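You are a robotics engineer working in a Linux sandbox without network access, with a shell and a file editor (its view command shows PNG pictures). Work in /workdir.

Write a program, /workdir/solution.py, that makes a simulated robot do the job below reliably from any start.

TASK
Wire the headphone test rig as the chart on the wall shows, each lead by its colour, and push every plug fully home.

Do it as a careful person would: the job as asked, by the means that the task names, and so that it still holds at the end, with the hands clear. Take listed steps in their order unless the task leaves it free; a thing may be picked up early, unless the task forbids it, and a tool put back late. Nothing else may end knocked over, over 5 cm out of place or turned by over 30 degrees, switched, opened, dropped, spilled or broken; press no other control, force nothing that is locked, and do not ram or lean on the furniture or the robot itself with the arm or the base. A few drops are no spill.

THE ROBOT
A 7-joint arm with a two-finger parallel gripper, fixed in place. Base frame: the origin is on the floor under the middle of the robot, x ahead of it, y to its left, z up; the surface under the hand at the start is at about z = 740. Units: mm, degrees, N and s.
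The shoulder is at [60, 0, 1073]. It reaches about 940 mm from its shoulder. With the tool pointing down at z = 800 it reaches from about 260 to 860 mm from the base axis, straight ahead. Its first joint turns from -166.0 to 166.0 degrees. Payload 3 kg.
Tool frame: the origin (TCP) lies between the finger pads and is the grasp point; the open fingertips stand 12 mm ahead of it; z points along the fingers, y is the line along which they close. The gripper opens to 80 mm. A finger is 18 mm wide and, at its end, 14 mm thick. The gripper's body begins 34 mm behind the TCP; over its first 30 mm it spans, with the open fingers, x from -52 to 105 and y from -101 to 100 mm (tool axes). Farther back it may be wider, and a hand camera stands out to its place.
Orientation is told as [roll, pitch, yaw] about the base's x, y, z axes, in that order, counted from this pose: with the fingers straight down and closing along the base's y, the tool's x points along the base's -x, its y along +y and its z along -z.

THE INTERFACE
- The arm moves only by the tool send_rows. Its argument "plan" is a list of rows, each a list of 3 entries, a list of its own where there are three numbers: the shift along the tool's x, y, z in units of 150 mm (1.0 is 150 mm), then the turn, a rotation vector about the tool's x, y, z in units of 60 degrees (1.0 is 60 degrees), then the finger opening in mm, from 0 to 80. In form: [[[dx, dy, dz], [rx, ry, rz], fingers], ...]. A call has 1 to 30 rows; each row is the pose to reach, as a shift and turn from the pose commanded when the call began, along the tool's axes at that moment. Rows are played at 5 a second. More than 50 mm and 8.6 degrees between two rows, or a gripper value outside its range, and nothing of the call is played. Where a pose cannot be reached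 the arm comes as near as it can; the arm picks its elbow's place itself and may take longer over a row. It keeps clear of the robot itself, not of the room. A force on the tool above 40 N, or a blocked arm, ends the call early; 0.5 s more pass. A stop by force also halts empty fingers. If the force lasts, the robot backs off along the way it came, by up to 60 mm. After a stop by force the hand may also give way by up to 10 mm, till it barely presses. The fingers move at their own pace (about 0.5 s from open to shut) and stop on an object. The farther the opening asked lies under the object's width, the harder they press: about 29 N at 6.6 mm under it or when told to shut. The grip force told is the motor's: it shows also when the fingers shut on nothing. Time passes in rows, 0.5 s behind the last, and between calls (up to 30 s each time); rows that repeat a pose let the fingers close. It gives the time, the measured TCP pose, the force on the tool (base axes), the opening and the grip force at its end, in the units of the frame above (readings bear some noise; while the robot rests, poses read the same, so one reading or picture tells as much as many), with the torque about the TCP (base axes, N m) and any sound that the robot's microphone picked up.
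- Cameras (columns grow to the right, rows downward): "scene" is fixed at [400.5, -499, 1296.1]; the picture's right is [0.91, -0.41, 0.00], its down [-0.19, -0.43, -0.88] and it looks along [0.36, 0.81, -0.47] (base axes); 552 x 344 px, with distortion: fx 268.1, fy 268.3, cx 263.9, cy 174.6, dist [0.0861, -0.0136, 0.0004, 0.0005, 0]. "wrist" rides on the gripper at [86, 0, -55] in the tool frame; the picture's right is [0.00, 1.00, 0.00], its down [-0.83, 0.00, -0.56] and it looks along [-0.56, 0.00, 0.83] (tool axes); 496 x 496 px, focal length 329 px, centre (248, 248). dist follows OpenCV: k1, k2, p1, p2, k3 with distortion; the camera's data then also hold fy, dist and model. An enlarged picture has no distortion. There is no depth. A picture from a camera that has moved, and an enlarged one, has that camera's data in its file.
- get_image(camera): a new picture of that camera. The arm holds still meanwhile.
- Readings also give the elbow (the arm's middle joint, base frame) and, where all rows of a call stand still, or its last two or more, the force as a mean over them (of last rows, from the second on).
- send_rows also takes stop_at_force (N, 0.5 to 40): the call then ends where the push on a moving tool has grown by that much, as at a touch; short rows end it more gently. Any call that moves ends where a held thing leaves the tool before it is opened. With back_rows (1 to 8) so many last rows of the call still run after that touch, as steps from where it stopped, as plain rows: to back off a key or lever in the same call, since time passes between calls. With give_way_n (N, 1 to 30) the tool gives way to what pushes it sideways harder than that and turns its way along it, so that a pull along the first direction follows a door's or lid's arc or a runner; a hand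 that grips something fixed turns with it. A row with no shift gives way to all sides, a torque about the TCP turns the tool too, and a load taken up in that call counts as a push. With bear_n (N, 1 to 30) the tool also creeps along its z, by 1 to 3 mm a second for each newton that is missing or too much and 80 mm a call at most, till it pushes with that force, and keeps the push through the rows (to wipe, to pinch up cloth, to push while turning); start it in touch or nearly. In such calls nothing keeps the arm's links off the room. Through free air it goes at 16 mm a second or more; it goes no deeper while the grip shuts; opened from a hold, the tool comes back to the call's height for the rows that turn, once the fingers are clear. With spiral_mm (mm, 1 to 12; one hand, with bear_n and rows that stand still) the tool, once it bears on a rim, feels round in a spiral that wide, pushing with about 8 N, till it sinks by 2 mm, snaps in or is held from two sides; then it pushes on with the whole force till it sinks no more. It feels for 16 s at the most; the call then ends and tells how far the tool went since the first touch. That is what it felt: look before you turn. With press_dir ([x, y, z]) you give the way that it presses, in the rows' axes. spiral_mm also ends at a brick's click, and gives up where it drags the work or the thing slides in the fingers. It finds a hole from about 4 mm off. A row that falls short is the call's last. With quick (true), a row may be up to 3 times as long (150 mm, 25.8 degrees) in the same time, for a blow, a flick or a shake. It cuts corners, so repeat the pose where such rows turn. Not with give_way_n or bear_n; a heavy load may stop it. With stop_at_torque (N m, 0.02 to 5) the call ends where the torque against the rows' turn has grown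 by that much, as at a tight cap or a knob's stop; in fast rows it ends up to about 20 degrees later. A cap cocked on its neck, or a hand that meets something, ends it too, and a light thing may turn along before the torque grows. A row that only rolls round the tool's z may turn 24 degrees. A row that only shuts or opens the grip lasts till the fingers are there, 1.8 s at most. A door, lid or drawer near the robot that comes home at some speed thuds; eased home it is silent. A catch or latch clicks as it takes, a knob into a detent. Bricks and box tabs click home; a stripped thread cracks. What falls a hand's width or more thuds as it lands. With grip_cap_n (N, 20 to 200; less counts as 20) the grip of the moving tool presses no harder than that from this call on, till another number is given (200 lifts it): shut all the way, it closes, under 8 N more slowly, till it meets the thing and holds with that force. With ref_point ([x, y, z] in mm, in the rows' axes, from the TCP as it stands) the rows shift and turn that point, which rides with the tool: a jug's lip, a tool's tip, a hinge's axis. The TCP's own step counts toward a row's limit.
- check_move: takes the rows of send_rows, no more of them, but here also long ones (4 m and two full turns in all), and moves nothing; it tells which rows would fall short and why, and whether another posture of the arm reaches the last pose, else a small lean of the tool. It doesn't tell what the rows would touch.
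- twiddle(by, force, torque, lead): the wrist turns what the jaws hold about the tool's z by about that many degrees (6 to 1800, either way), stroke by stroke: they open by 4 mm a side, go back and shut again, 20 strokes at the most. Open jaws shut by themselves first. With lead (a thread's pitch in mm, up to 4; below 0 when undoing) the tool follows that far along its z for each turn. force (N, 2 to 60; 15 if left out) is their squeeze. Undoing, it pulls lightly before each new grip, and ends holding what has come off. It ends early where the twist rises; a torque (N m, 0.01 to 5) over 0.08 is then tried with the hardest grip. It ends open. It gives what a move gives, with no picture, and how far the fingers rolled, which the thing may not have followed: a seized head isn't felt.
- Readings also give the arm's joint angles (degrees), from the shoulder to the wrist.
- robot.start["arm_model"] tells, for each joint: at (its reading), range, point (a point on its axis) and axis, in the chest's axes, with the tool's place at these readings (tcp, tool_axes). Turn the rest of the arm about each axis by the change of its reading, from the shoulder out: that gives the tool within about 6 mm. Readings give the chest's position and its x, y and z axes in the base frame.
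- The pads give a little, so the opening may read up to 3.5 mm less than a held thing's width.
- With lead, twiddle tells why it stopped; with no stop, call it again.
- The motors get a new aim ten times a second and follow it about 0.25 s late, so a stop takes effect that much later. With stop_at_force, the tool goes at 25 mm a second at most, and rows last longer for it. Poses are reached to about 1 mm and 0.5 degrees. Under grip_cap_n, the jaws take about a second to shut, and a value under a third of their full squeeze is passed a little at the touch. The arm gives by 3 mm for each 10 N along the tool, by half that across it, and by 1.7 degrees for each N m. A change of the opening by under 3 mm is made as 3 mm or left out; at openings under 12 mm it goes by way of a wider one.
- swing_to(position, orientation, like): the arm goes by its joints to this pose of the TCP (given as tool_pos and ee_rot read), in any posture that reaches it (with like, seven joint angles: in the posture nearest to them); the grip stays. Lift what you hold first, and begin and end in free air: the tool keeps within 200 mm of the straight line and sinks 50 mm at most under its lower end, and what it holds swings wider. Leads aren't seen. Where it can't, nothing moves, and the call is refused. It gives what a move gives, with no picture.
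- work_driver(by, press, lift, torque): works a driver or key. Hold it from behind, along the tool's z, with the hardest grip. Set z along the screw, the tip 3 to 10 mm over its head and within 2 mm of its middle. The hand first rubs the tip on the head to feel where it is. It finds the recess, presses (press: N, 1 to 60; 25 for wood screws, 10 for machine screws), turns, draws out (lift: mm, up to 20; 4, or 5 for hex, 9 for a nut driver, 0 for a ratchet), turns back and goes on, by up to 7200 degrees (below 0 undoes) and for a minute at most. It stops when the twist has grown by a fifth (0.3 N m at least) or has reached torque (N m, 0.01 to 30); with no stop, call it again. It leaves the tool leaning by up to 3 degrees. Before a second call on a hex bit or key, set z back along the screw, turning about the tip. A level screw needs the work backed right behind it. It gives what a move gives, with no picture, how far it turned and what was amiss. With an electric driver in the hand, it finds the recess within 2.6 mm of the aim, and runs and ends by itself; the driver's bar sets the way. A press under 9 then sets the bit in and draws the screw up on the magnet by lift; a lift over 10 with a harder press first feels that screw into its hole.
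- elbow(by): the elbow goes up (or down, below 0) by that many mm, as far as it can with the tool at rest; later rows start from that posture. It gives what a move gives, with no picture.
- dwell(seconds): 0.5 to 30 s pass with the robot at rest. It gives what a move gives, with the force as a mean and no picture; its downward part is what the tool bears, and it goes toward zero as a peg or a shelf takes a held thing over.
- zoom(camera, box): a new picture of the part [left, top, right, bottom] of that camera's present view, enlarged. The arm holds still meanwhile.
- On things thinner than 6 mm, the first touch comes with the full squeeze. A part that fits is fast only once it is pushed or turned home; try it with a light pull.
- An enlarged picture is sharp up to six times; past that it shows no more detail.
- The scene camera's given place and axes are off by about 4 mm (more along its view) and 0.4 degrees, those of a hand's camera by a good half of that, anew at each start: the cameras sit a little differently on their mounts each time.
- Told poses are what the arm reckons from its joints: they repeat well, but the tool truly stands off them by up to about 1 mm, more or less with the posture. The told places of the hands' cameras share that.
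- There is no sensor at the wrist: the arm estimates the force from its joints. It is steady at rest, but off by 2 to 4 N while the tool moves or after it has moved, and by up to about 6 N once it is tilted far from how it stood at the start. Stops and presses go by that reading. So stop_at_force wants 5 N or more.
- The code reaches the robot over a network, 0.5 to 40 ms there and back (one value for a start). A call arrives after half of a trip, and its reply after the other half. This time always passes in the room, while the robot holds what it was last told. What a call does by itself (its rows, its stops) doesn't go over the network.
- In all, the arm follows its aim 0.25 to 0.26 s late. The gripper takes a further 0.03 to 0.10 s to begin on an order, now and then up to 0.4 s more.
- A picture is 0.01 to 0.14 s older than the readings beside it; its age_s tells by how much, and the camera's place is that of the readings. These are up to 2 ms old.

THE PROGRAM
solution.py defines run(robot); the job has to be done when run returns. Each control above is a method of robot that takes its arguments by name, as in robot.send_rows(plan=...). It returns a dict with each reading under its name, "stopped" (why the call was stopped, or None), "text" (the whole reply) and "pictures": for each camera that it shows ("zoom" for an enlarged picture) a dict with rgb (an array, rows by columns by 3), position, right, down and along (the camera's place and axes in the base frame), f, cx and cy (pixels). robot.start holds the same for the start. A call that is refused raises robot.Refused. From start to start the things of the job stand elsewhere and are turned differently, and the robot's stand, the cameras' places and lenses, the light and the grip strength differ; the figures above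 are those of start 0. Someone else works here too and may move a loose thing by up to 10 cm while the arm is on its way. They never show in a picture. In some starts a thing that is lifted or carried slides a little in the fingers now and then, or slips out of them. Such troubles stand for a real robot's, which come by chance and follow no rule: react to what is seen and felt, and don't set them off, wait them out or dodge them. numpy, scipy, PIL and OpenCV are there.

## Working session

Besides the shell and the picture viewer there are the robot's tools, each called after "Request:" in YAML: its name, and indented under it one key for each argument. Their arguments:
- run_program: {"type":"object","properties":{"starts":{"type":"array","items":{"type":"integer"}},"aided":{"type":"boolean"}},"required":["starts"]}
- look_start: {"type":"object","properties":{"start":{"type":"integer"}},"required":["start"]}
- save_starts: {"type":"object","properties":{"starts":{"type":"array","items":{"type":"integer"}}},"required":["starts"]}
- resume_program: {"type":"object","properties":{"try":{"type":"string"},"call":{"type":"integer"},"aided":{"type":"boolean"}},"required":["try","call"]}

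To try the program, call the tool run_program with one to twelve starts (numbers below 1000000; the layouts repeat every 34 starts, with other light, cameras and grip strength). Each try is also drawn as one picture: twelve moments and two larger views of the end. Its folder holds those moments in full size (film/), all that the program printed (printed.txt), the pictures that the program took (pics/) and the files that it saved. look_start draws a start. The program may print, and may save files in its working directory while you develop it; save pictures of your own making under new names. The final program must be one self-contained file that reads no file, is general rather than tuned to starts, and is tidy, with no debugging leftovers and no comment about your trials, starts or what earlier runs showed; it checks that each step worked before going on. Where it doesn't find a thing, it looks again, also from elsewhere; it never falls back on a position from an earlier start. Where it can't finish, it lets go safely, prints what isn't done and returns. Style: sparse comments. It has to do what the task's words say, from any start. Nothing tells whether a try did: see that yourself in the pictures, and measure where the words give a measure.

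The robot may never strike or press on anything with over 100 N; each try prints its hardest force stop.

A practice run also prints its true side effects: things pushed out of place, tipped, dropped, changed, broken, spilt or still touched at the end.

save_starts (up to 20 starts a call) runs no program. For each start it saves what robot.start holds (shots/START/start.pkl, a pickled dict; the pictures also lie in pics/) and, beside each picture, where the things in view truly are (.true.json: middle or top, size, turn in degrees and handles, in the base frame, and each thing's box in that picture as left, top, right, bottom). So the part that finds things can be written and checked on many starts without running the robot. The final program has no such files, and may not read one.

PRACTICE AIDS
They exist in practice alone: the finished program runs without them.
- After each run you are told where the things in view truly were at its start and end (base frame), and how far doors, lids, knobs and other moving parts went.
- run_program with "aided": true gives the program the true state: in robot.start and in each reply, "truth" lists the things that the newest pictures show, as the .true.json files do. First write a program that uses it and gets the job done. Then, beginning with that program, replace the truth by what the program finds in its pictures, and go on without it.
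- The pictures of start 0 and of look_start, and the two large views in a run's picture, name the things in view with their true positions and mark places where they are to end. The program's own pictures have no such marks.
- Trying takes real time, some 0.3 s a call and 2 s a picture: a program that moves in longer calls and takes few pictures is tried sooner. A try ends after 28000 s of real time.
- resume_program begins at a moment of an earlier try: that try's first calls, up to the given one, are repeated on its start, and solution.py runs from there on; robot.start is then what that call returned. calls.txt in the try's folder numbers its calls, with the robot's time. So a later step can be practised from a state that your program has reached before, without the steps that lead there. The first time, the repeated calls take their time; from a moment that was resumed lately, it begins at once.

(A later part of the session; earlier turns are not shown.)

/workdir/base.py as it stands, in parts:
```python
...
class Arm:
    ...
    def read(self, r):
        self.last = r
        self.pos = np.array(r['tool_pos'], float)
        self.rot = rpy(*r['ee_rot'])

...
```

View /workdir/runs/033_start306/film.png

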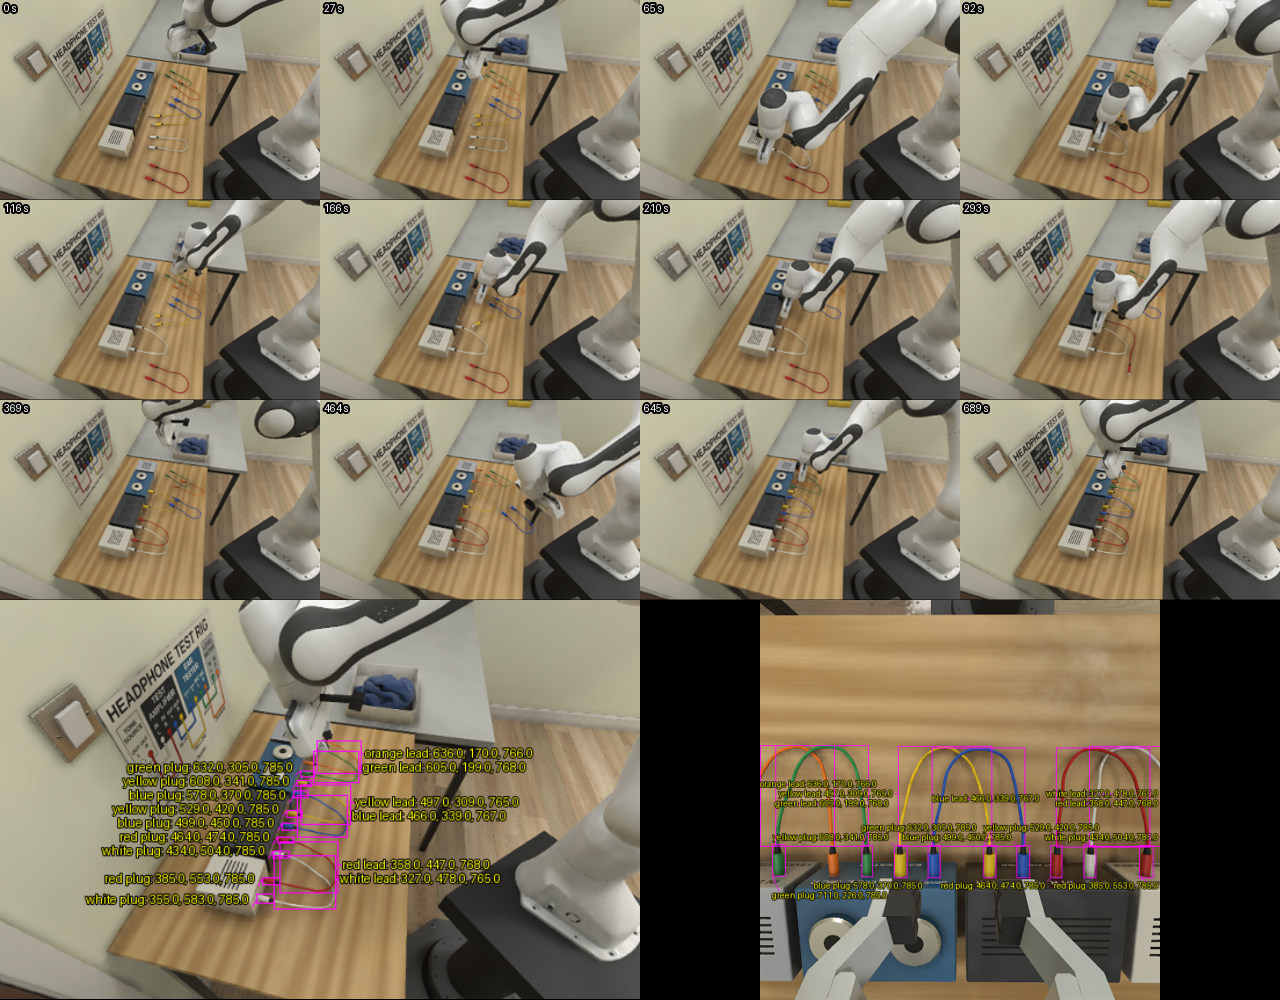

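```bash
cd /workdir && python3 -c "
from PIL import Image
import glob
for d in sorted(glob.glob('runs/033_*')):
    im=Image.open(d+'/film.png'); f=sorted(glob.glob(d+'/film/*'))[-1]; print(d, im.size, f, Image.open(f).size, open(d+'/printed.txt').read()[:200])
"
```

```text
runs/033_start306 (1280, 1000) runs/033_start306/film/11_689s.png (640, 400) 
runs/033_start307 (1280, 1000) runs/033_start307/film/11_717s.png (640, 400) 
runs/033_start308 (1280, 1000) runs/033_start308/film/11_646s.png (640, 400) 
runs/033_start309 (1280, 1000) runs/033_start309/film/11_617s.png (640, 400) 
runs/033_start311 (1280, 1000) runs/033_start311/film/11_786s.png (640, 400) 
runs/033_start313 (1280, 1000) runs/033_start313/film/11_679s.png (640, 400) 
runs/033_start317 (1280, 1000) runs/033_start317/film/11_765s.png (640, 400) 
runs/033_start319 (1280, 1000) runs/033_start319/film/11_652s.png (640, 400) 
runs/033_start320 (1280, 1000) runs/033_start320/film/11_642s.png (640, 400) 
runs/033_start322 (1280, 1000) runs/033_start322/film/11_649s.png (640, 400) 
runs/033_start323 (1280, 1000) runs/033_start323/film/11_832s.png (640, 400) 
runs/033_start324 (1280, 1000) runs/033_start324/film/11_806s.png (640, 400) 
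```

```bash
cd /workdir && tail -32 runs/033_start306/calls.txt | cut -c1-160; grep -n "def " src/i_job.py
```

```text
379 654.8 s send_rows
380 656.0 s send_rows
381 657.1 s send_rows
382 657.1 s zoom
383 660.4 s send_rows
384 665.5 s send_rows
385 665.6 s zoom
386 667.0 s send_rows
387 667.0 s zoom
388 668.6 s send_rows
389 668.6 s zoom
390 670.0 s send_rows
391 670.0 s zoom
392 671.4 s send_rows
393 671.4 s zoom
394 672.8 s send_rows
395 672.8 s zoom
396 674.4 s send_rows
397 674.5 s zoom
398 675.9 s send_rows
399 675.9 s zoom
400 677.3 s send_rows
401 677.3 s zoom
402 678.7 s send_rows
403 678.7 s zoom
404 680.3 s send_rows
405 680.3 s zoom
406 681.7 s send_rows
407 681.7 s zoom
408 682.9 s send_rows
409 686.2 s send_rows
410 689.3 s send_rows
11:    def __init__(self, robot):
21:    def locate_rig(self):
37:    def measure_rig(self, rig, enough):
55:    def study_chart(self):
68:    def open_sockets(self, colour):
71:    def unfinished(self):
74:    def site(self, colour, also_wired=()):
78:    def anchor(self, colour):
82:    def ghosts(self, view, colour):
87:    def loose_plugs(self, tints, colour):
97:    def sight_over(self, place):
100:    def lookouts(self, wanted):
103:        def missing():
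126:    def scan(self, wanted):
145:    def note_lead(self, plugs):
152:    def tangled(self, lead):
161:    def rank_ends(self, lead):
168:    def ready_ends(self, lead):
186:    def next_lead(self, leads):
197:        def cost(order):
208:    def step(self, todo):
244:    def wire(self, lead, end):
253:    def unplug(self, colour, why):
262:    def tow(self, lead, also_wired=(), limit=np.inf):
307:    def examine(self, plug, socket):
329:    def choose_grasp(self, plug, socket=None, clutter=None):
337:    def take(self, grasp):
356:    def pick(self, plug, socket):
388:    def check_grip(self, held, socket, roll):
407:    def doubt(self, socket, why):
413:    def insert(self, held, socket):
434:    def push(self, held):
449:    def inspect(self, colour, socket):
463:    def secure(self, colour, socket, snapped):
484:    def let_go(self):
501:    def guarded(self, action, *args):
509:    def review(self, socket):
517:    def work(self):
530:    def finish(self):
```

```bash
cd /workdir && sed -n 405,560p src/i_job.py; cat > endm.py <<'E'
import sys,glob
from PIL import Image, ImageDraw
ds=[d for a in sys.argv[1:] for d in sorted(glob.glob('runs/'+a))]
S=150
M=Image.new('RGB',(12*S,len(ds)*S))
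for r,d in enumerate(ds):
    fs=sorted(glob.glob(d+'/pics/*_zoom.png'))[-12:]
    for c,f in enumerate(fs):
        M.paste(Image.open(f).convert('RGB').resize((S,S),Image.LANCZOS),(c*S,r*S))
    ImageDraw.Draw(M).text((2,r*S+2),d.split('_')[-1],fill=(255,255,0))
M.save('view/end.png')
E
python3 endm.py '033_start30*' '033_start31[13]'
```

```text
        return held

    def doubt(self, socket, why):
        """Has the plug laid down and taken anew, unless that has been tried enough."""
        self.doubts[socket] += 1
        if self.doubts[socket] % 4:
            raise Setback(why)

    def insert(self, held, socket):
        """Carries the plug to its socket, threads the pin in, pushes and lets go. Tells whether it snapped in."""
        arm, mouth = self.arm, socket_place(socket)
        roll = plan_seat(arm, self.grasp.held, socket, obstacles(self.seated))[1]
        before = placing(held, mouth - 18 * AHEAD, roll)
        # The grip is checked beside the socket, whose ring would blur the plug's outline.
        beside = before.shifted(13 * np.sign(arm.shoulder[1] - mouth[1]) * LEFT)
        clear = arm.aim.shifted(AHEAD * min(-60 - arm.aim.p[0], 0))
        arm.go(clear, before.shifted(UP * 30), before, beside, step=20, rest=2)
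        arm.sounds = ''
        for width, lift in (3, 0.3), (5, 2), (5, -2):
            seen = self.check_grip(held, socket, roll)
            arm.go(before, placing(seen, mouth + UP * lift - AHEAD, roll), step=4)
            self.touched.add(socket)
            arm.bear(AHEAD, 20, width)
            trace('spiral', (arm.tool(seen.along(BODY_HALF)) - mouth).round(1), arm.force.round(1), arm.sounds, arm.reading['stopped'])
            if arm.tool(seen.tip)[0] > 5 or not arm.holding:
                return self.push(seen)
            arm.go(arm.aim.shifted(-10 * AHEAD), before, beside, step=4, rest=2)
        raise Setback('the pin did not find the socket')

    def push(self, held):
        """A last firm push on the held plug, which is then let go. Tells whether it snapped in."""
        arm = self.arm
        if arm.holding and 'snap' not in arm.sounds:
            arm.wiggle(AHEAD, 20)
        if arm.holding:
            firm = arm.tool.shifted(6.5 * AHEAD)
            arm.play(arm.path([firm], 2.5) + [firm] * 2)
            trace('push', arm.tool(held.along(BODY_HALF)).round(1), arm.force.round(1), arm.sounds)
            arm.play(arm.path([arm.aim.shifted(AHEAD * (arm.tool.p[0] - arm.aim.p[0]))], 4))
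        arm.grip(2 * held.radius + 10)
        arm.aim, self.grasp = arm.tool, None
        arm.go(arm.aim.shifted(UP * 50), step=20)
        return 'snap' in arm.sounds

    def inspect(self, colour, socket):
        """How far from home the plug in this socket is; None if none is seen there."""
        arm, home = self.arm, self.kinds[colour].seated(socket)
        for side in 0, 30, -30:
            poses = [Frame(turn(-LEFT * lean), home.centre) @ pose([4, side, 70]) for lean in range(8, 33, 4)]
            arm.go(max(poses, key=lambda tool: min(arm.spare_reach(tool), 12)), step=25, rest=2)
            gap = stand_off(Tints(arm.zoom(home.along(-10), 42), self.wood), home)
            if gap is not None:
                compare('seated', home.at(home.along(-gap), AHEAD))
                trace('RESULT', colour, socket, round(gap, 1), round(float(stand_off.score), 2), arm.sounds)
                return gap
        trace('RESULT', colour, socket, 'not seen')
        return None

    def secure(self, colour, socket, snapped):
        """Makes sure that the plug has snapped in and sits flush; else it is drawn back a little and pushed anew."""
        arm, home = self.arm, self.kinds[colour].seated(socket)
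        for attempt in range(3):
            gap = self.inspect(colour, socket)
            flush = attempt > 0 if gap is None else gap < FLUSH + attempt
            gap = gap or 0
            if snapped and flush:
                self.seated[socket], self.gaps[socket] = home, gap
                return arm.rise()
            held = self.take(self.choose_grasp(home.at(home.along(-gap), AHEAD)))
            if attempt < 2:
                for _ in range(2):
                    back = max(arm.tool(held.tip)[0] - 0.55 * held.pin, 0)
                    arm.play(arm.path([arm.aim.shifted(-back * AHEAD)], 2.5))
                    trace('drawn', round(back, 1), arm.force.round(1), arm.sounds)
                arm.sounds = ''
                snapped = self.push(held)
        self.awkward.add(colour)
        raise Setback('the plug does not go home')

    def let_go(self):
        """Lays down what is held and lifts the hand clear."""
        arm, grasp, self.grasp = self.arm, self.grasp, None
        if grasp and arm.holding:
            colour = grasp.held.colour
            lead = self.leads.get(colour)
            legs = [np.concatenate([plug.spine(), tail[:12]]) for plug, tail in zip(lead.plugs, lead.tails)
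                    if np.linalg.norm(plug.centre - grasp.held.moved(grasp.tool).centre) > 10] if lead else []
            rest = plan_rest(arm, grasp, self.anchor(colour), Site([], legs), self.site(colour), obstacles(self.seated))
            trace('NOTE put down', grasp.tool.p.round(), rest.p.round())
            drawn = arm.aim.shifted(AHEAD * min(-70 - arm.aim.p[0], 0))
            above = rest.shifted(UP * HOVER)
            arm.feel(drawn, drawn.at_height(above.p[2]), above, force=25, step=10)
            arm.feel(arm.aim.at_height(rest.p[2]))
        arm.grip(max(arm.gap, arm.reading['finger_gap'] + 8, 22) if arm.gap < 60 else 80)
        arm.rise()

    def guarded(self, action, *args):
        try:
            action(*args)
        except self.troubles as trouble:
            trace('SETBACK', self.current, trouble)
            self.reasons[self.current] = trouble
            self.let_go()

    def review(self, socket):
        """Looks at a seated plug once more, and sees to it if it isn't home."""
        colour = self.current = self.seated[socket].colour
        gap = self.inspect(colour, socket)
        if gap is None or gap > max(self.gaps[socket], np.median(list(self.gaps.values()))) + 1:
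            del self.seated[socket]
            self.secure(colour, socket, False)

    def work(self):
        self.locate_rig()
        self.study_chart()
        for _ in range(3):
            while todo := [colour for colour in self.unfinished() if self.attempts[colour] < ATTEMPTS]:
                self.guarded(self.step, todo)
                self.attempts[self.current] += 1
            sockets = sorted(self.seated)
            for socket in sockets:
                self.guarded(self.review, socket)
            if len(self.seated) == len(sockets):
                break

    def finish(self):
        arm = self.arm
        self.let_go()
        if self.wiring:
            arm.play(arm.path([arm.aim.shifted(UP * 60), arm.viewpoint([-140, 0, BENCH_Z], 360, 0)], 30))
        for colour in self.unfinished():
            print(f'Not done: the {colour} lead is not fully plugged in ({self.reasons.get(colour, "it lies badly")}).')
```

View /workdir/view/end.png

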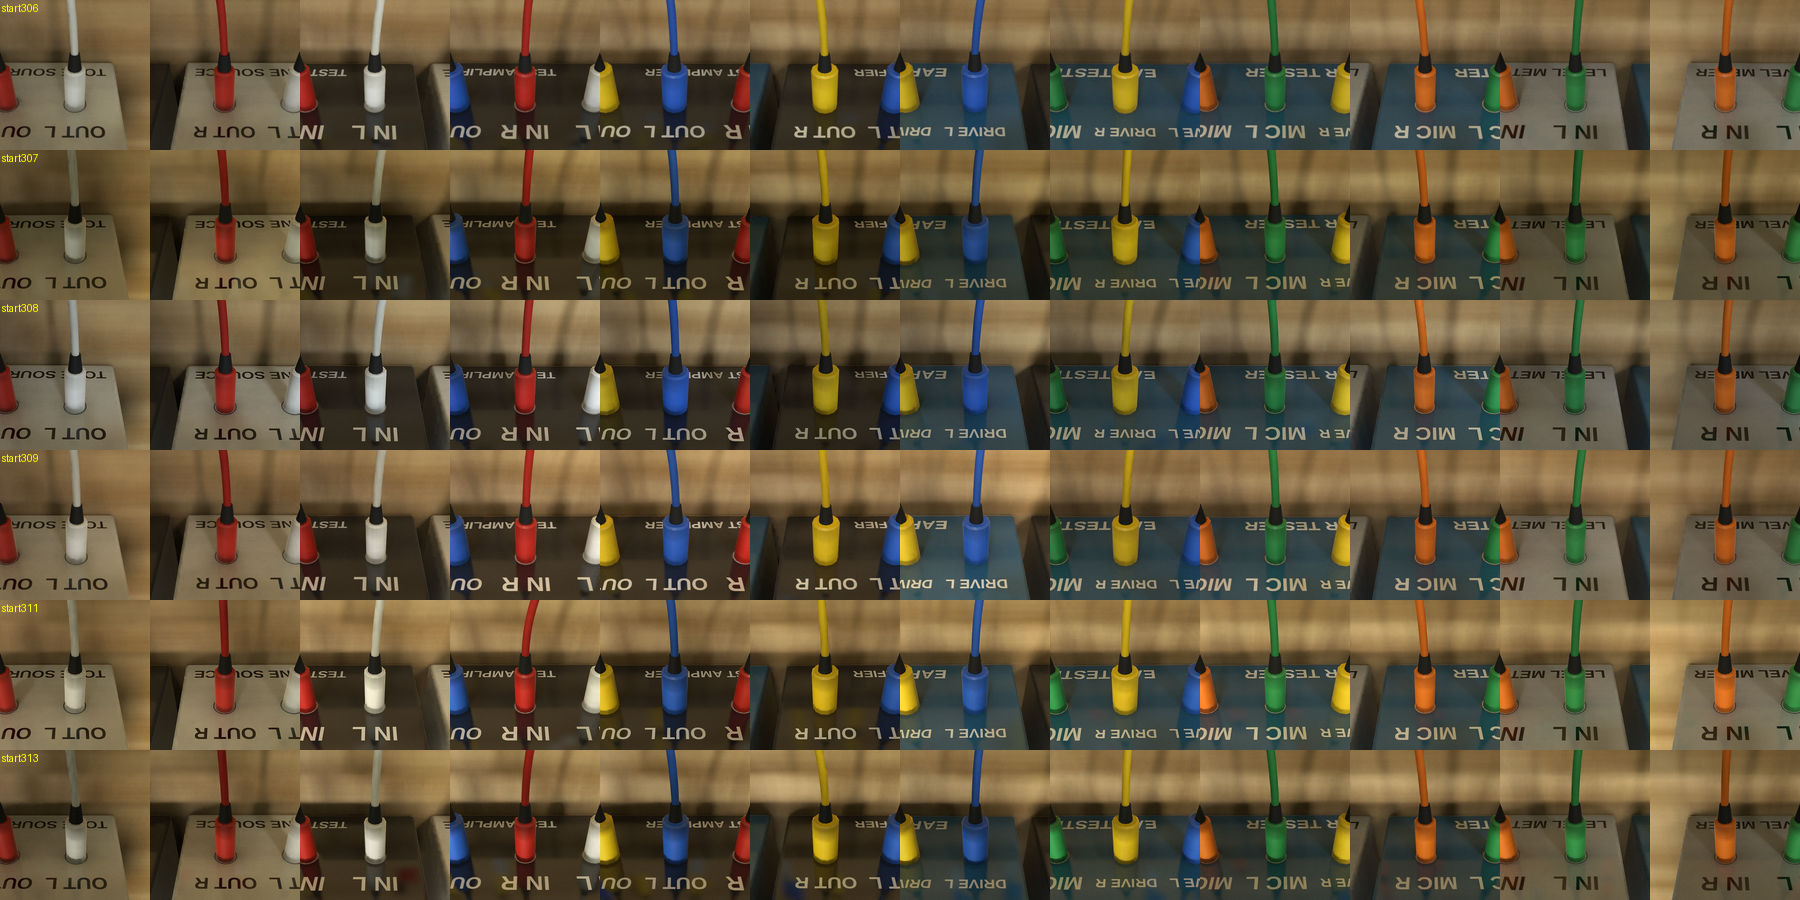

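```bash
cd /workdir && python3 endm.py '033_start31[79]' '033_start32*'
```

```text
(no output)
```

View /workdir/view/end.png

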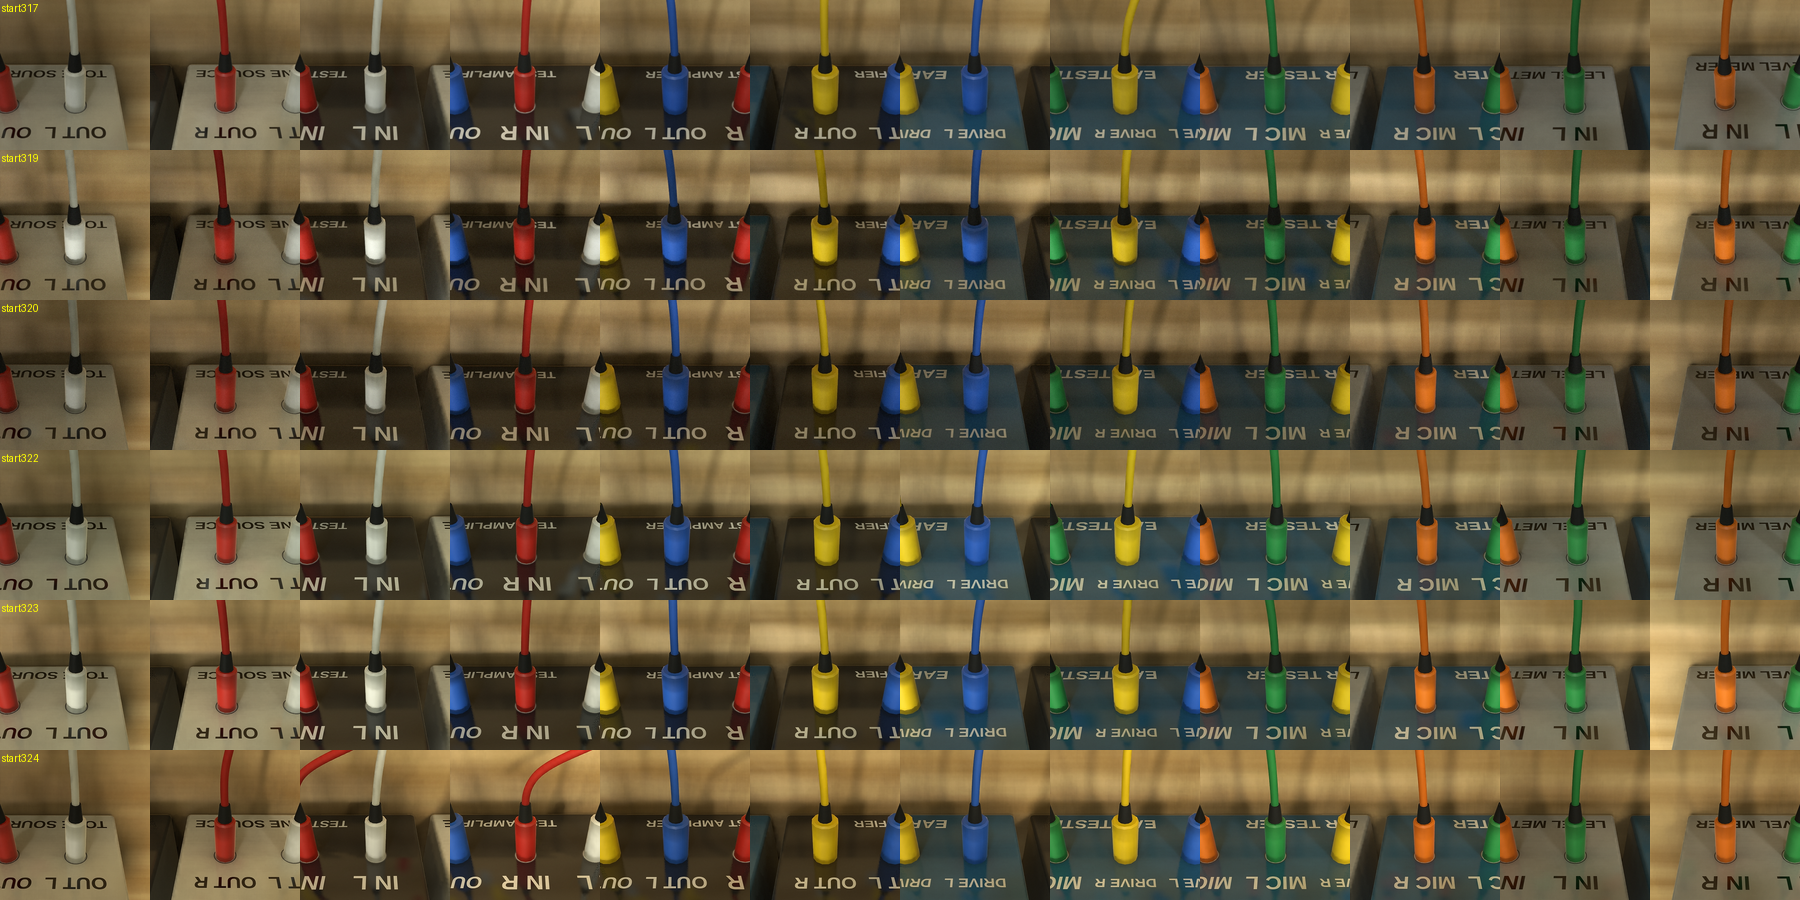

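Request:
run_program:
  starts: [24,25,26,27,28,29,30,31,32,33]

```text
start 24: the program ran to its end; ended at 746 s after 433 calls; force stops 0; side effects: none; picture: runs/034_start24/film.png
truly, at the start (base frame, mm): white lead middle [312.0, 269.0, 743.0]; white plug middle [383.0, 342.0, 746.0], turned -59.0 degrees; white plug middle [410.0, 298.0, 746.0], turned -59.0 degrees; red lead middle [234.0, 452.0, 743.0]; red plug middle [327.0, 490.0, 746.0], turned -83.0 degrees; red plug middle [334.0, 438.0, 746.0], turned -83.0 degrees; blue lead middle [489.0, 31.0, 743.0]; blue plug middle [496.0, 140.0, 747.0], turned -17.0 degrees; blue plug middle [545.0, 124.0, 747.0], turned -17.0 degrees; yellow lead middle [410.0, 178.0, 743.0]; yellow plug middle [458.0, 276.0, 747.0], turned -40.0 degrees; yellow plug middle [498.0, 243.0, 747.0], turned -40.0 degrees; green lead middle [651.0, -92.0, 743.0]; green plug middle [659.0, 9.0, 746.0], turned -19.0 degrees; green plug middle [708.0, -8.0, 746.0], turned -19.0 degrees; orange lead middle [590.0, 86.0, 743.0]
truly, at the end (base frame, mm): white lead middle [363.0, 371.0, 767.0]; white plug middle [470.0, 397.0, 785.0], turned -45.0 degrees; red lead middle [394.0, 341.0, 768.0]; red plug middle [420.0, 447.0, 785.0], turned -45.0 degrees; red plug middle [499.0, 368.0, 785.0], turned -45.0 degrees; blue lead middle [502.0, 233.0, 767.0]; blue plug middle [535.0, 344.0, 785.0], turned -45.0 degrees; blue plug middle [614.0, 264.0, 785.0], turned -45.0 degrees; yellow lead middle [533.0, 203.0, 765.0]; yellow plug middle [564.0, 314.0, 785.0], turned -45.0 degrees; yellow plug middle [643.0, 235.0, 785.0], turned -45.0 degrees; green lead middle [641.0, 94.0, 767.0]; green plug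 middle [668.0, 199.0, 785.0], turned -45.0 degrees; green plug middle [747.0, 120.0, 785.0], turned -45.0 degrees; orange lead middle [671.0, 63.0, 769.0]; orange plug middle [697.0, 170.0, 785.0], turned -45.0 degrees

start 25: the program ran to its end; ended at 711 s after 412 calls; force stops 0; side effects: none; picture: runs/034_start25/film.png
truly, at the start (base frame, mm): white lead middle [389.0, 416.0, 743.0]; red lead middle [251.0, 343.0, 743.0]; red plug middle [317.0, 419.0, 746.0], turned -56.0 degrees; red plug middle [346.0, 376.0, 746.0], turned -56.0 degrees; blue lead middle [492.0, 149.0, 743.0]; blue plug middle [500.0, 258.0, 747.0], turned -18.0 degrees; blue plug middle [549.0, 241.0, 747.0], turned -18.0 degrees; yellow lead middle [482.0, 311.0, 743.0]; yellow plug middle [566.0, 381.0, 747.0], turned -64.0 degrees; yellow plug middle [589.0, 335.0, 747.0], turned -64.0 degrees; green lead middle [712.0, 3.0, 743.0]; green plug middle [726.0, 103.0, 746.0], turned -23.0 degrees; green plug middle [774.0, 83.0, 746.0], turned -23.0 degrees; orange lead middle [537.0, 70.0, 743.0]; orange plug middle [584.0, 160.0, 746.0], turned -42.0 degrees; orange plug middle [623.0, 125.0, 746.0], turned -42.0 degrees
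truly, at the end (base frame, mm): white lead middle [402.0, 480.0, 766.0]; white plug middle [505.0, 503.0, 785.0], turned -45.0 degrees; red lead middle [429.0, 446.0, 769.0]; red plug middle [455.0, 553.0, 785.0], turned -46.0 degrees; red plug middle [535.0, 474.0, 785.0], turned -45.0 degrees; blue lead middle [537.0, 339.0, 765.0]; blue plug middle [570.0, 450.0, 785.0], turned -45.0 degrees; blue plug middle [649.0, 370.0, 785.0], turned -45.0 degrees; yellow lead middle [568.0, 308.0, 766.0]; yellow plug middle [600.0, 420.0, 785.0], turned -45.0 degrees; yellow plug middle [679.0, 341.0, 785.0], turned -45.0 degrees; green lead middle [676.0, 200.0, 766.0]; green plug middle [703.0, 305.0, 785.0], turned -45.0 degrees; green plug middle [782.0, 226.0, 785.0], turned -45.0 degrees; orange lead middle [706.0, 169.0, 769.0]; orange plug middle [733.0, 276.0, 785.0], turned -44.0 degrees

start 26: the program ran to its end; ended at 747 s after 398 calls; force stops 0; side effects: none; picture: runs/034_start26/film.png
truly, at the start (base frame, mm): white lead middle [348.0, 308.0, 745.0]; white plug middle [387.0, 387.0, 747.0], turned 163.0 degrees; white plug middle [430.0, 365.0, 746.0], turned 118.0 degrees; red lead middle [246.0, 381.0, 743.0]; red plug middle [323.0, 446.0, 746.0], turned -65.0 degrees; red plug middle [345.0, 399.0, 746.0], turned -65.0 degrees; blue lead middle [602.0, 112.0, 744.0]; blue plug middle [607.0, 228.0, 747.0], turned -14.0 degrees; blue plug middle [654.0, 200.0, 747.0], turned -14.0 degrees; yellow lead middle [417.0, 256.0, 743.0]; yellow plug middle [504.0, 321.0, 747.0], turned -66.0 degrees; yellow plug middle [524.0, 274.0, 747.0], turned -69.0 degrees; green lead middle [732.0, 20.0, 743.0]; green plug middle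 [827.0, 58.0, 746.0], turned -83.0 degrees; green plug middle [833.0, 6.0, 746.0], turned -83.0 degrees; orange lead middle [660.0, 75.0, 745.0]
truly, at the end (base frame, mm): white lead middle [399.0, 405.0, 773.0]; white plug middle [505.0, 433.0, 785.0], turned 135.0 degrees; white plug middle [426.0, 512.0, 785.0], turned 135.0 degrees; red lead middle [429.0, 376.0, 768.0]; red plug middle [455.0, 482.0, 785.0], turned -45.0 degrees; red plug middle [535.0, 403.0, 785.0], turned -45.0 degrees; blue lead middle [537.0, 268.0, 768.0]; blue plug middle [570.0, 379.0, 785.0], turned -45.0 degrees; blue plug middle [649.0, 300.0, 785.0], turned -45.0 degrees; yellow lead middle [568.0, 238.0, 766.0]; yellow plug middle [600.0, 349.0, 785.0], turned -45.0 degrees; yellow plug middle [679.0, 270.0, 785.0], turned -45.0 degrees; green lead middle [676.0, 129.0, 767.0]; green plug middle [703.0, 235.0, 785.0], turned -45.0 degrees; green plug middle [782.0, 156.0, 785.0], turned -45.0 degrees; orange lead middle [704.0, 101.0, 769.0]

start 27: the program ran to its end; ended at 632 s after 372 calls; force stops 0; side effects: none; picture: runs/034_start27/film.png
truly, at the start (base frame, mm): white lead middle [376.0, 292.0, 743.0]; white plug middle [415.0, 385.0, 746.0], turned -38.0 degrees; white plug middle [456.0, 353.0, 746.0], turned -38.0 degrees; red lead middle [334.0, 453.0, 743.0]; red plug middle [318.0, 553.0, 746.0], turned -6.0 degrees; red plug middle [370.0, 548.0, 746.0], turned -6.0 degrees; blue lead middle [554.0, 166.0, 743.0]; blue plug middle [614.0, 257.0, 747.0], turned -47.0 degrees; blue plug middle [650.0, 219.0, 747.0], turned -47.0 degrees; yellow lead middle [488.0, 215.0, 743.0]; yellow plug middle [543.0, 310.0, 747.0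], turned -44.0 degrees; yellow plug middle [581.0, 273.0, 747.0], turned -44.0 degrees; green lead middle [664.0, -7.0, 743.0]; green plug middle [747.0, 51.0, 746.0], turned -70.0 degrees; green plug middle [765.0, 3.0, 746.0], turned -70.0 degrees; orange lead middle [683.0, 86.0, 743.0]
truly, at the end (base frame, mm): white lead middle [434.0, 442.0, 766.0]; white plug middle [461.0, 547.0, 785.0], turned -45.0 degrees; white plug middle [540.0, 468.0, 785.0], turned -45.0 degrees; red lead middle [464.0, 412.0, 768.0]; red plug middle [491.0, 518.0, 785.0], turned -45.0 degrees; red plug middle [570.0, 438.0, 785.0], turned -45.0 degrees; blue lead middle [573.0, 304.0, 765.0]; blue plug middle [605.0, 414.0, 785.0], turned -45.0 degrees; blue plug middle [685.0, 335.0, 785.0], turned -45.0 degrees; yellow lead middle [602.0, 274.0, 766.0]; yellow plug middle [635.0, 385.0, 785.0], turned -45.0 degrees; yellow plug middle [714.0, 305.0, 785.0], turned -45.0 degrees; green lead middle [711.0, 164.0, 768.0]; green plug middle [738.0, 270.0, 785.0], turned -45.0 degrees; green plug middle [818.0, 191.0, 785.0], turned -45.0 degrees; orange lead middle [742.0, 134.0, 767.0]

start 28: the program ran to its end; ended at 713 s after 409 calls; force stops 0; side effects: none; picture: runs/034_start28/film.png
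truly, at the start (base frame, mm): white lead middle [378.0, 312.0, 743.0]; white plug middle [450.0, 383.0, 746.0], turned -60.0 degrees; white plug middle [476.0, 338.0, 746.0], turned -60.0 degrees; red lead middle [377.0, 421.0, 743.0]; blue lead middle [552.0, 148.0, 743.0]; blue plug middle [647.0, 201.0, 747.0], turned -75.0 degrees; blue plug middle [660.0, 150.0, 747.0], turned -75.0 degrees; yellow lead middle [493.0, 255.0, 743.0]; yellow plug middle [582.0, 318.0, 747.0], turned -69.0 degrees; yellow plug middle [601.0, 269.0, 747.0], turned -69.0 degrees; green lead middle [772.0, -61.0, 743.0]; green plug middle [779.0, 41.0, 746.0], turned -19.0 degrees; green plug middle [828.0, 24.0, 746.0], turned -19.0 degrees; orange lead middle [685.0, 104.0, 743.0]; orange plug middle [750.0, 182.0, 746.0], turned -55.0 degrees; orange plug middle [780.0, 139.0, 746.0], turned -55.0 degrees
truly, at the end (base frame, mm): white lead middle [470.0, 406.0, 766.0]; white plug middle [576.0, 433.0, 785.0], turned -45.0 degrees; red lead middle [499.0, 376.0, 768.0]; red plug middle [526.0, 482.0, 785.0], turned -45.0 degrees; red plug middle [605.0, 403.0, 785.0], turned -45.0 degrees; blue lead middle [608.0, 268.0, 765.0]; blue plug middle [641.0, 379.0, 785.0], turned -45.0 degrees; blue plug middle [720.0, 300.0, 785.0], turned -45.0 degrees; yellow lead middle [639.0, 237.0, 767.0]; yellow plug middle [670.0, 349.0, 785.0], turned -45.0 degrees; yellow plug middle [750.0, 270.0, 785.0], turned -45.0 degrees; green lead middle [747.0, 129.0, 766.0]; green plug middle [774.0, 235.0, 785.0], turned -45.0 degrees; green plug middle [853.0, 156.0, 785.0], turned -45.0 degrees; orange lead middle [777.0, 99.0, 769.0]; orange plug middle [803.0, 205.0, 785.0], turned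 -45.0 degrees

start 29: the program ran to its end; ended at 759 s after 410 calls; force stops 0; side effects: none; picture: runs/034_start29/film.png
truly, at the start (base frame, mm): white lead middle [459.0, 360.0, 743.0]; white plug middle [509.0, 448.0, 746.0], turned -44.0 degrees; white plug middle [546.0, 412.0, 746.0], turned -44.0 degrees; red lead middle [284.0, 457.0, 743.0]; red plug middle [349.0, 534.0, 746.0], turned -55.0 degrees; red plug middle [379.0, 492.0, 746.0], turned -55.0 degrees; blue lead middle [633.0, 185.0, 747.0]; blue plug middle [661.0, 289.0, 747.0], turned -29.0 degrees; blue plug middle [706.0, 264.0, 747.0], turned -29.0 degrees; yellow lead middle [479.0, 271.0, 743.0]; yellow plug middle [560.0, 343.0, 747.0], turned -62.0 degrees; yellow plug middle [584.0, 297.0, 747.0], turned -62.0 degrees; green lead middle [686.0, 12.0, 743.0]; green plug middle [760.0, 81.0, 746.0], turned -62.0 degrees; green plug middle [785.0, 35.0, 746.0], turned -62.0 degrees; orange lead middle [569.0, 133.0, 743.0]
truly, at the end (base frame, mm): white lead middle [469.0, 478.0, 765.0]; white plug middle [496.0, 583.0, 785.0], turned -45.0 degrees; white plug middle [576.0, 503.0, 785.0], turned -45.0 degrees; red lead middle [500.0, 447.0, 767.0]; red plug middle [526.0, 553.0, 785.0], turned -45.0 degrees; red plug middle [605.0, 474.0, 785.0], turned -45.0 degrees; blue lead middle [614.0, 370.0, 777.0]; blue plug middle [641.0, 450.0, 785.0], turned 138.0 degrees; blue plug middle [720.0, 370.0, 785.0], turned -45.0 degrees; yellow lead middle [638.0, 308.0, 766.0]; yellow plug middle [670.0, 420.0, 785.0], turned -45.0 degrees; yellow plug middle [750.0, 341.0, 785.0], turned -45.0 degrees; green lead middle [747.0, 200.0, 766.0]; green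 plug middle [774.0, 305.0, 785.0], turned -45.0 degrees; green plug middle [853.0, 226.0, 785.0], turned -45.0 degrees; orange lead middle [776.0, 170.0, 768.0]

start 30: the program ran to its end; ended at 684 s after 399 calls; force stops 0; side effects: none; picture: runs/034_start30/film.png
truly, at the start (base frame, mm): white lead middle [207.0, 382.0, 743.0]; white plug middle [289.0, 441.0, 746.0], turned -69.0 degrees; white plug middle [308.0, 393.0, 746.0], turned -69.0 degrees; red lead middle [156.0, 557.0, 743.0]; red plug middle [247.0, 601.0, 746.0], turned -79.0 degrees; red plug middle [257.0, 550.0, 746.0], turned -79.0 degrees; blue lead middle [393.0, 118.0, 743.0]; blue plug middle [422.0, 223.0, 747.0], turned -30.0 degrees; blue plug middle [467.0, 197.0, 747.0], turned -30.0 degrees; yellow lead middle [357.0, 263.0, 743.0]; yellow plug middle [383.0, 369.0, 747.0], turned -28.0 degrees; yellow plug middle [429.0, 345.0, 747.0], turned -27.0 degrees; green lead middle [569.0, 8.0, 743.0]; green plug middle [649.0, 62.0, 746.0], turned -73.0 degrees; green plug middle [676.0, 16.0, 746.0], turned -76.0 degrees; orange lead middle [563.0, 104.0, 743.0]
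truly, at the end (base frame, mm): white lead middle [292.0, 442.0, 767.0]; white plug middle [320.0, 547.0, 785.0], turned -45.0 degrees; white plug middle [399.0, 468.0, 785.0], turned -45.0 degrees; red lead middle [323.0, 412.0, 768.0]; red plug middle [349.0, 518.0, 785.0], turned -46.0 degrees; red plug middle [428.0, 438.0, 785.0], turned -45.0 degrees; blue lead middle [431.0, 304.0, 767.0]; blue plug middle [464.0, 414.0, 785.0], turned -45.0 degrees; blue plug middle [543.0, 335.0, 785.0], turned -45.0 degrees; yellow lead middle [462.0, 273.0, 765.0]; yellow plug middle [494.0, 385.0, 785.0], turned -45.0 degrees; yellow plug middle [573.0, 305.0, 785.0], turned -45.0 degrees; green lead middle [569.0, 165.0, 768.0]; green plug middle [597.0, 270.0, 785.0], turned -45.0 degrees; green plug middle [676.0, 191.0, 785.0], turned -45.0 degrees; orange lead middle [601.0, 134.0, 766.0]

start 31: the program ran to its end; ended at 765 s after 440 calls; force stops 0; side effects: none; picture: runs/034_start31/film.png
truly, at the start (base frame, mm): white lead middle [385.0, 506.0, 743.0]; white plug middle [445.0, 588.0, 746.0], turned -51.0 degrees; white plug middle [478.0, 547.0, 746.0], turned -51.0 degrees; red lead middle [278.0, 630.0, 743.0]; red plug middle [340.0, 710.0, 746.0], turned -52.0 degrees; red plug middle [371.0, 669.0, 746.0], turned -52.0 degrees; blue lead middle [526.0, 326.0, 743.0]; blue plug middle [584.0, 417.0, 747.0], turned -47.0 degrees; blue plug middle [620.0, 379.0, 747.0], turned -47.0 degrees; yellow lead middle [383.0, 358.0, 743.0]; yellow plug middle [468.0, 427.0, 747.0], turned -65.0 degrees; yellow plug middle [490.0, 380.0, 747.0], turned -65.0 degrees; green lead middle [648.0, 89.0, 743.0]; green plug middle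 [711.0, 168.0, 746.0], turned -53.0 degrees; green plug middle [742.0, 126.0, 746.0], turned -53.0 degrees; orange lead middle [638.0, 238.0, 743.0]
truly, at the end (base frame, mm): white lead middle [399.0, 548.0, 767.0]; white plug middle [426.0, 653.0, 785.0], turned -45.0 degrees; white plug middle [505.0, 574.0, 785.0], turned -45.0 degrees; red lead middle [428.0, 518.0, 769.0]; red plug middle [455.0, 624.0, 785.0], turned -45.0 degrees; red plug middle [535.0, 544.0, 785.0], turned -45.0 degrees; blue lead middle [538.0, 410.0, 766.0]; blue plug middle [570.0, 520.0, 785.0], turned -45.0 degrees; blue plug middle [649.0, 441.0, 785.0], turned -45.0 degrees; yellow lead middle [568.0, 379.0, 767.0]; yellow plug middle [600.0, 491.0, 785.0], turned -45.0 degrees; yellow plug middle [679.0, 411.0, 785.0], turned -45.0 degrees; green lead middle [676.0, 269.0, 769.0]; green plug middle [703.0, 376.0, 785.0], turned -45.0 degrees; green plug middle [782.0, 297.0, 785.0], turned -45.0 degrees; orange lead middle [706.0, 240.0, 768.0]

start 32: the program ran to its end; ended at 673 s after 397 calls; force stops 0; side effects: none; picture: runs/034_start32/film.png
truly, at the start (base frame, mm): white lead middle [359.0, 338.0, 743.0]; white plug middle [369.0, 439.0, 746.0], turned -21.0 degrees; white plug middle [418.0, 420.0, 746.0], turned -21.0 degrees; red lead middle [259.0, 466.0, 743.0]; red plug middle [310.0, 553.0, 746.0], turned -46.0 degrees; red plug middle [347.0, 516.0, 746.0], turned -46.0 degrees; blue lead middle [521.0, 223.0, 745.0]; blue plug middle [596.0, 303.0, 747.0], turned -55.0 degrees; blue plug middle [624.0, 258.0, 747.0], turned -58.0 degrees; yellow lead middle [503.0, 297.0, 743.0]; yellow plug middle [499.0, 407.0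, 747.0], turned -12.0 degrees; yellow plug middle [550.0, 396.0, 747.0], turned -12.0 degrees; green lead middle [697.0, 11.0, 743.0]; green plug middle [727.0, 108.0, 746.0], turned -32.0 degrees; green plug middle [771.0, 80.0, 746.0], turned -32.0 degrees; orange lead middle [591.0, 173.0, 743.0]
truly, at the end (base frame, mm): white lead middle [398.0, 478.0, 766.0]; white plug middle [426.0, 583.0, 785.0], turned -45.0 degrees; white plug middle [505.0, 503.0, 785.0], turned -45.0 degrees; red lead middle [429.0, 447.0, 768.0]; red plug middle [455.0, 553.0, 785.0], turned -45.0 degrees; red plug middle [535.0, 474.0, 785.0], turned -45.0 degrees; blue lead middle [538.0, 339.0, 766.0]; blue plug middle [570.0, 450.0, 785.0], turned -45.0 degrees; blue plug middle [649.0, 371.0, 785.0], turned -45.0 degrees; yellow lead middle [567.0, 309.0, 767.0]; yellow plug middle [600.0, 420.0, 785.0], turned -45.0 degrees; yellow plug middle [679.0, 341.0, 785.0], turned -45.0 degrees; green lead middle [676.0, 200.0, 768.0]; green plug middle [703.0, 305.0, 785.0], turned -45.0 degrees; green plug middle [782.0, 226.0, 785.0], turned -45.0 degrees; orange lead middle [707.0, 169.0, 766.0]

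start 33: the program ran to its end; ended at 626 s after 367 calls; force stops 0; side effects: none; picture: runs/034_start33/film.png
truly, at the start (base frame, mm): white lead middle [404.0, 371.0, 743.0]; white plug middle [434.0, 468.0, 746.0], turned -32.0 degrees; white plug middle [478.0, 440.0, 746.0], turned -32.0 degrees; red lead middle [249.0, 498.0, 743.0]; red plug middle [321.0, 569.0, 746.0], turned -61.0 degrees; red plug middle [347.0, 523.0, 746.0], turned -61.0 degrees; blue lead middle [464.0, 169.0, 743.0]; blue plug middle [519.0, 263.0, 747.0], turned -44.0 degrees; blue plug middle [556.0, 227.0, 747.0], turned -44.0 degrees; yellow lead middle [380.0, 301.0, 745.0]; yellow plug middle [471.0, 359.0, 747.0], turned -72.0 degrees; yellow plug middle [490.0, 310.0, 747.0], turned -72.0 degrees; green lead middle [759.0, 39.0, 743.0]; orange lead middle [612.0, 169.0, 743.0]; orange plug middle [647.0, 265.0, 746.0], turned -35.0 degrees
truly, at the end (base frame, mm): white lead middle [399.0, 476.0, 768.0]; white plug middle [426.0, 583.0, 785.0], turned -45.0 degrees; white plug middle [505.0, 503.0, 785.0], turned -45.0 degrees; red lead middle [429.0, 447.0, 767.0]; red plug middle [455.0, 553.0, 785.0], turned -45.0 degrees; red plug middle [535.0, 474.0, 785.0], turned -45.0 degrees; blue lead middle [538.0, 339.0, 766.0]; blue plug middle [570.0, 450.0, 785.0], turned -45.0 degrees; blue plug middle [649.0, 371.0, 785.0], turned -45.0 degrees; yellow lead middle [568.0, 308.0, 768.0]; yellow plug middle [600.0, 420.0, 785.0], turned -45.0 degrees; yellow plug middle [679.0, 341.0, 785.0], turned -45.0 degrees; green lead middle [676.0, 200.0, 768.0]; green plug middle [703.0, 305.0, 785.0], turned -45.0 degrees; green plug middle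 [782.0, 226.0, 785.0], turned -45.0 degrees; orange lead middle [707.0, 170.0, 765.0]
```

```bash
cd /workdir && python3 endm.py '034_start2[4-8]' && cp view/end.png view/end_a.png && python3 endm.py '034_start29' '034_start3*' && cp view/end.png view/end_b.png; wc -c runs/034_*/printed.txt
```

```text
0 runs/034_start24/printed.txt
0 runs/034_start25/printed.txt
0 runs/034_start26/printed.txt
0 runs/034_start27/printed.txt
0 runs/034_start28/printed.txt
0 runs/034_start29/printed.txt
0 runs/034_start30/printed.txt
0 runs/034_start31/printed.txt
0 runs/034_start32/printed.txt
0 runs/034_start33/printed.txt
0 total
```

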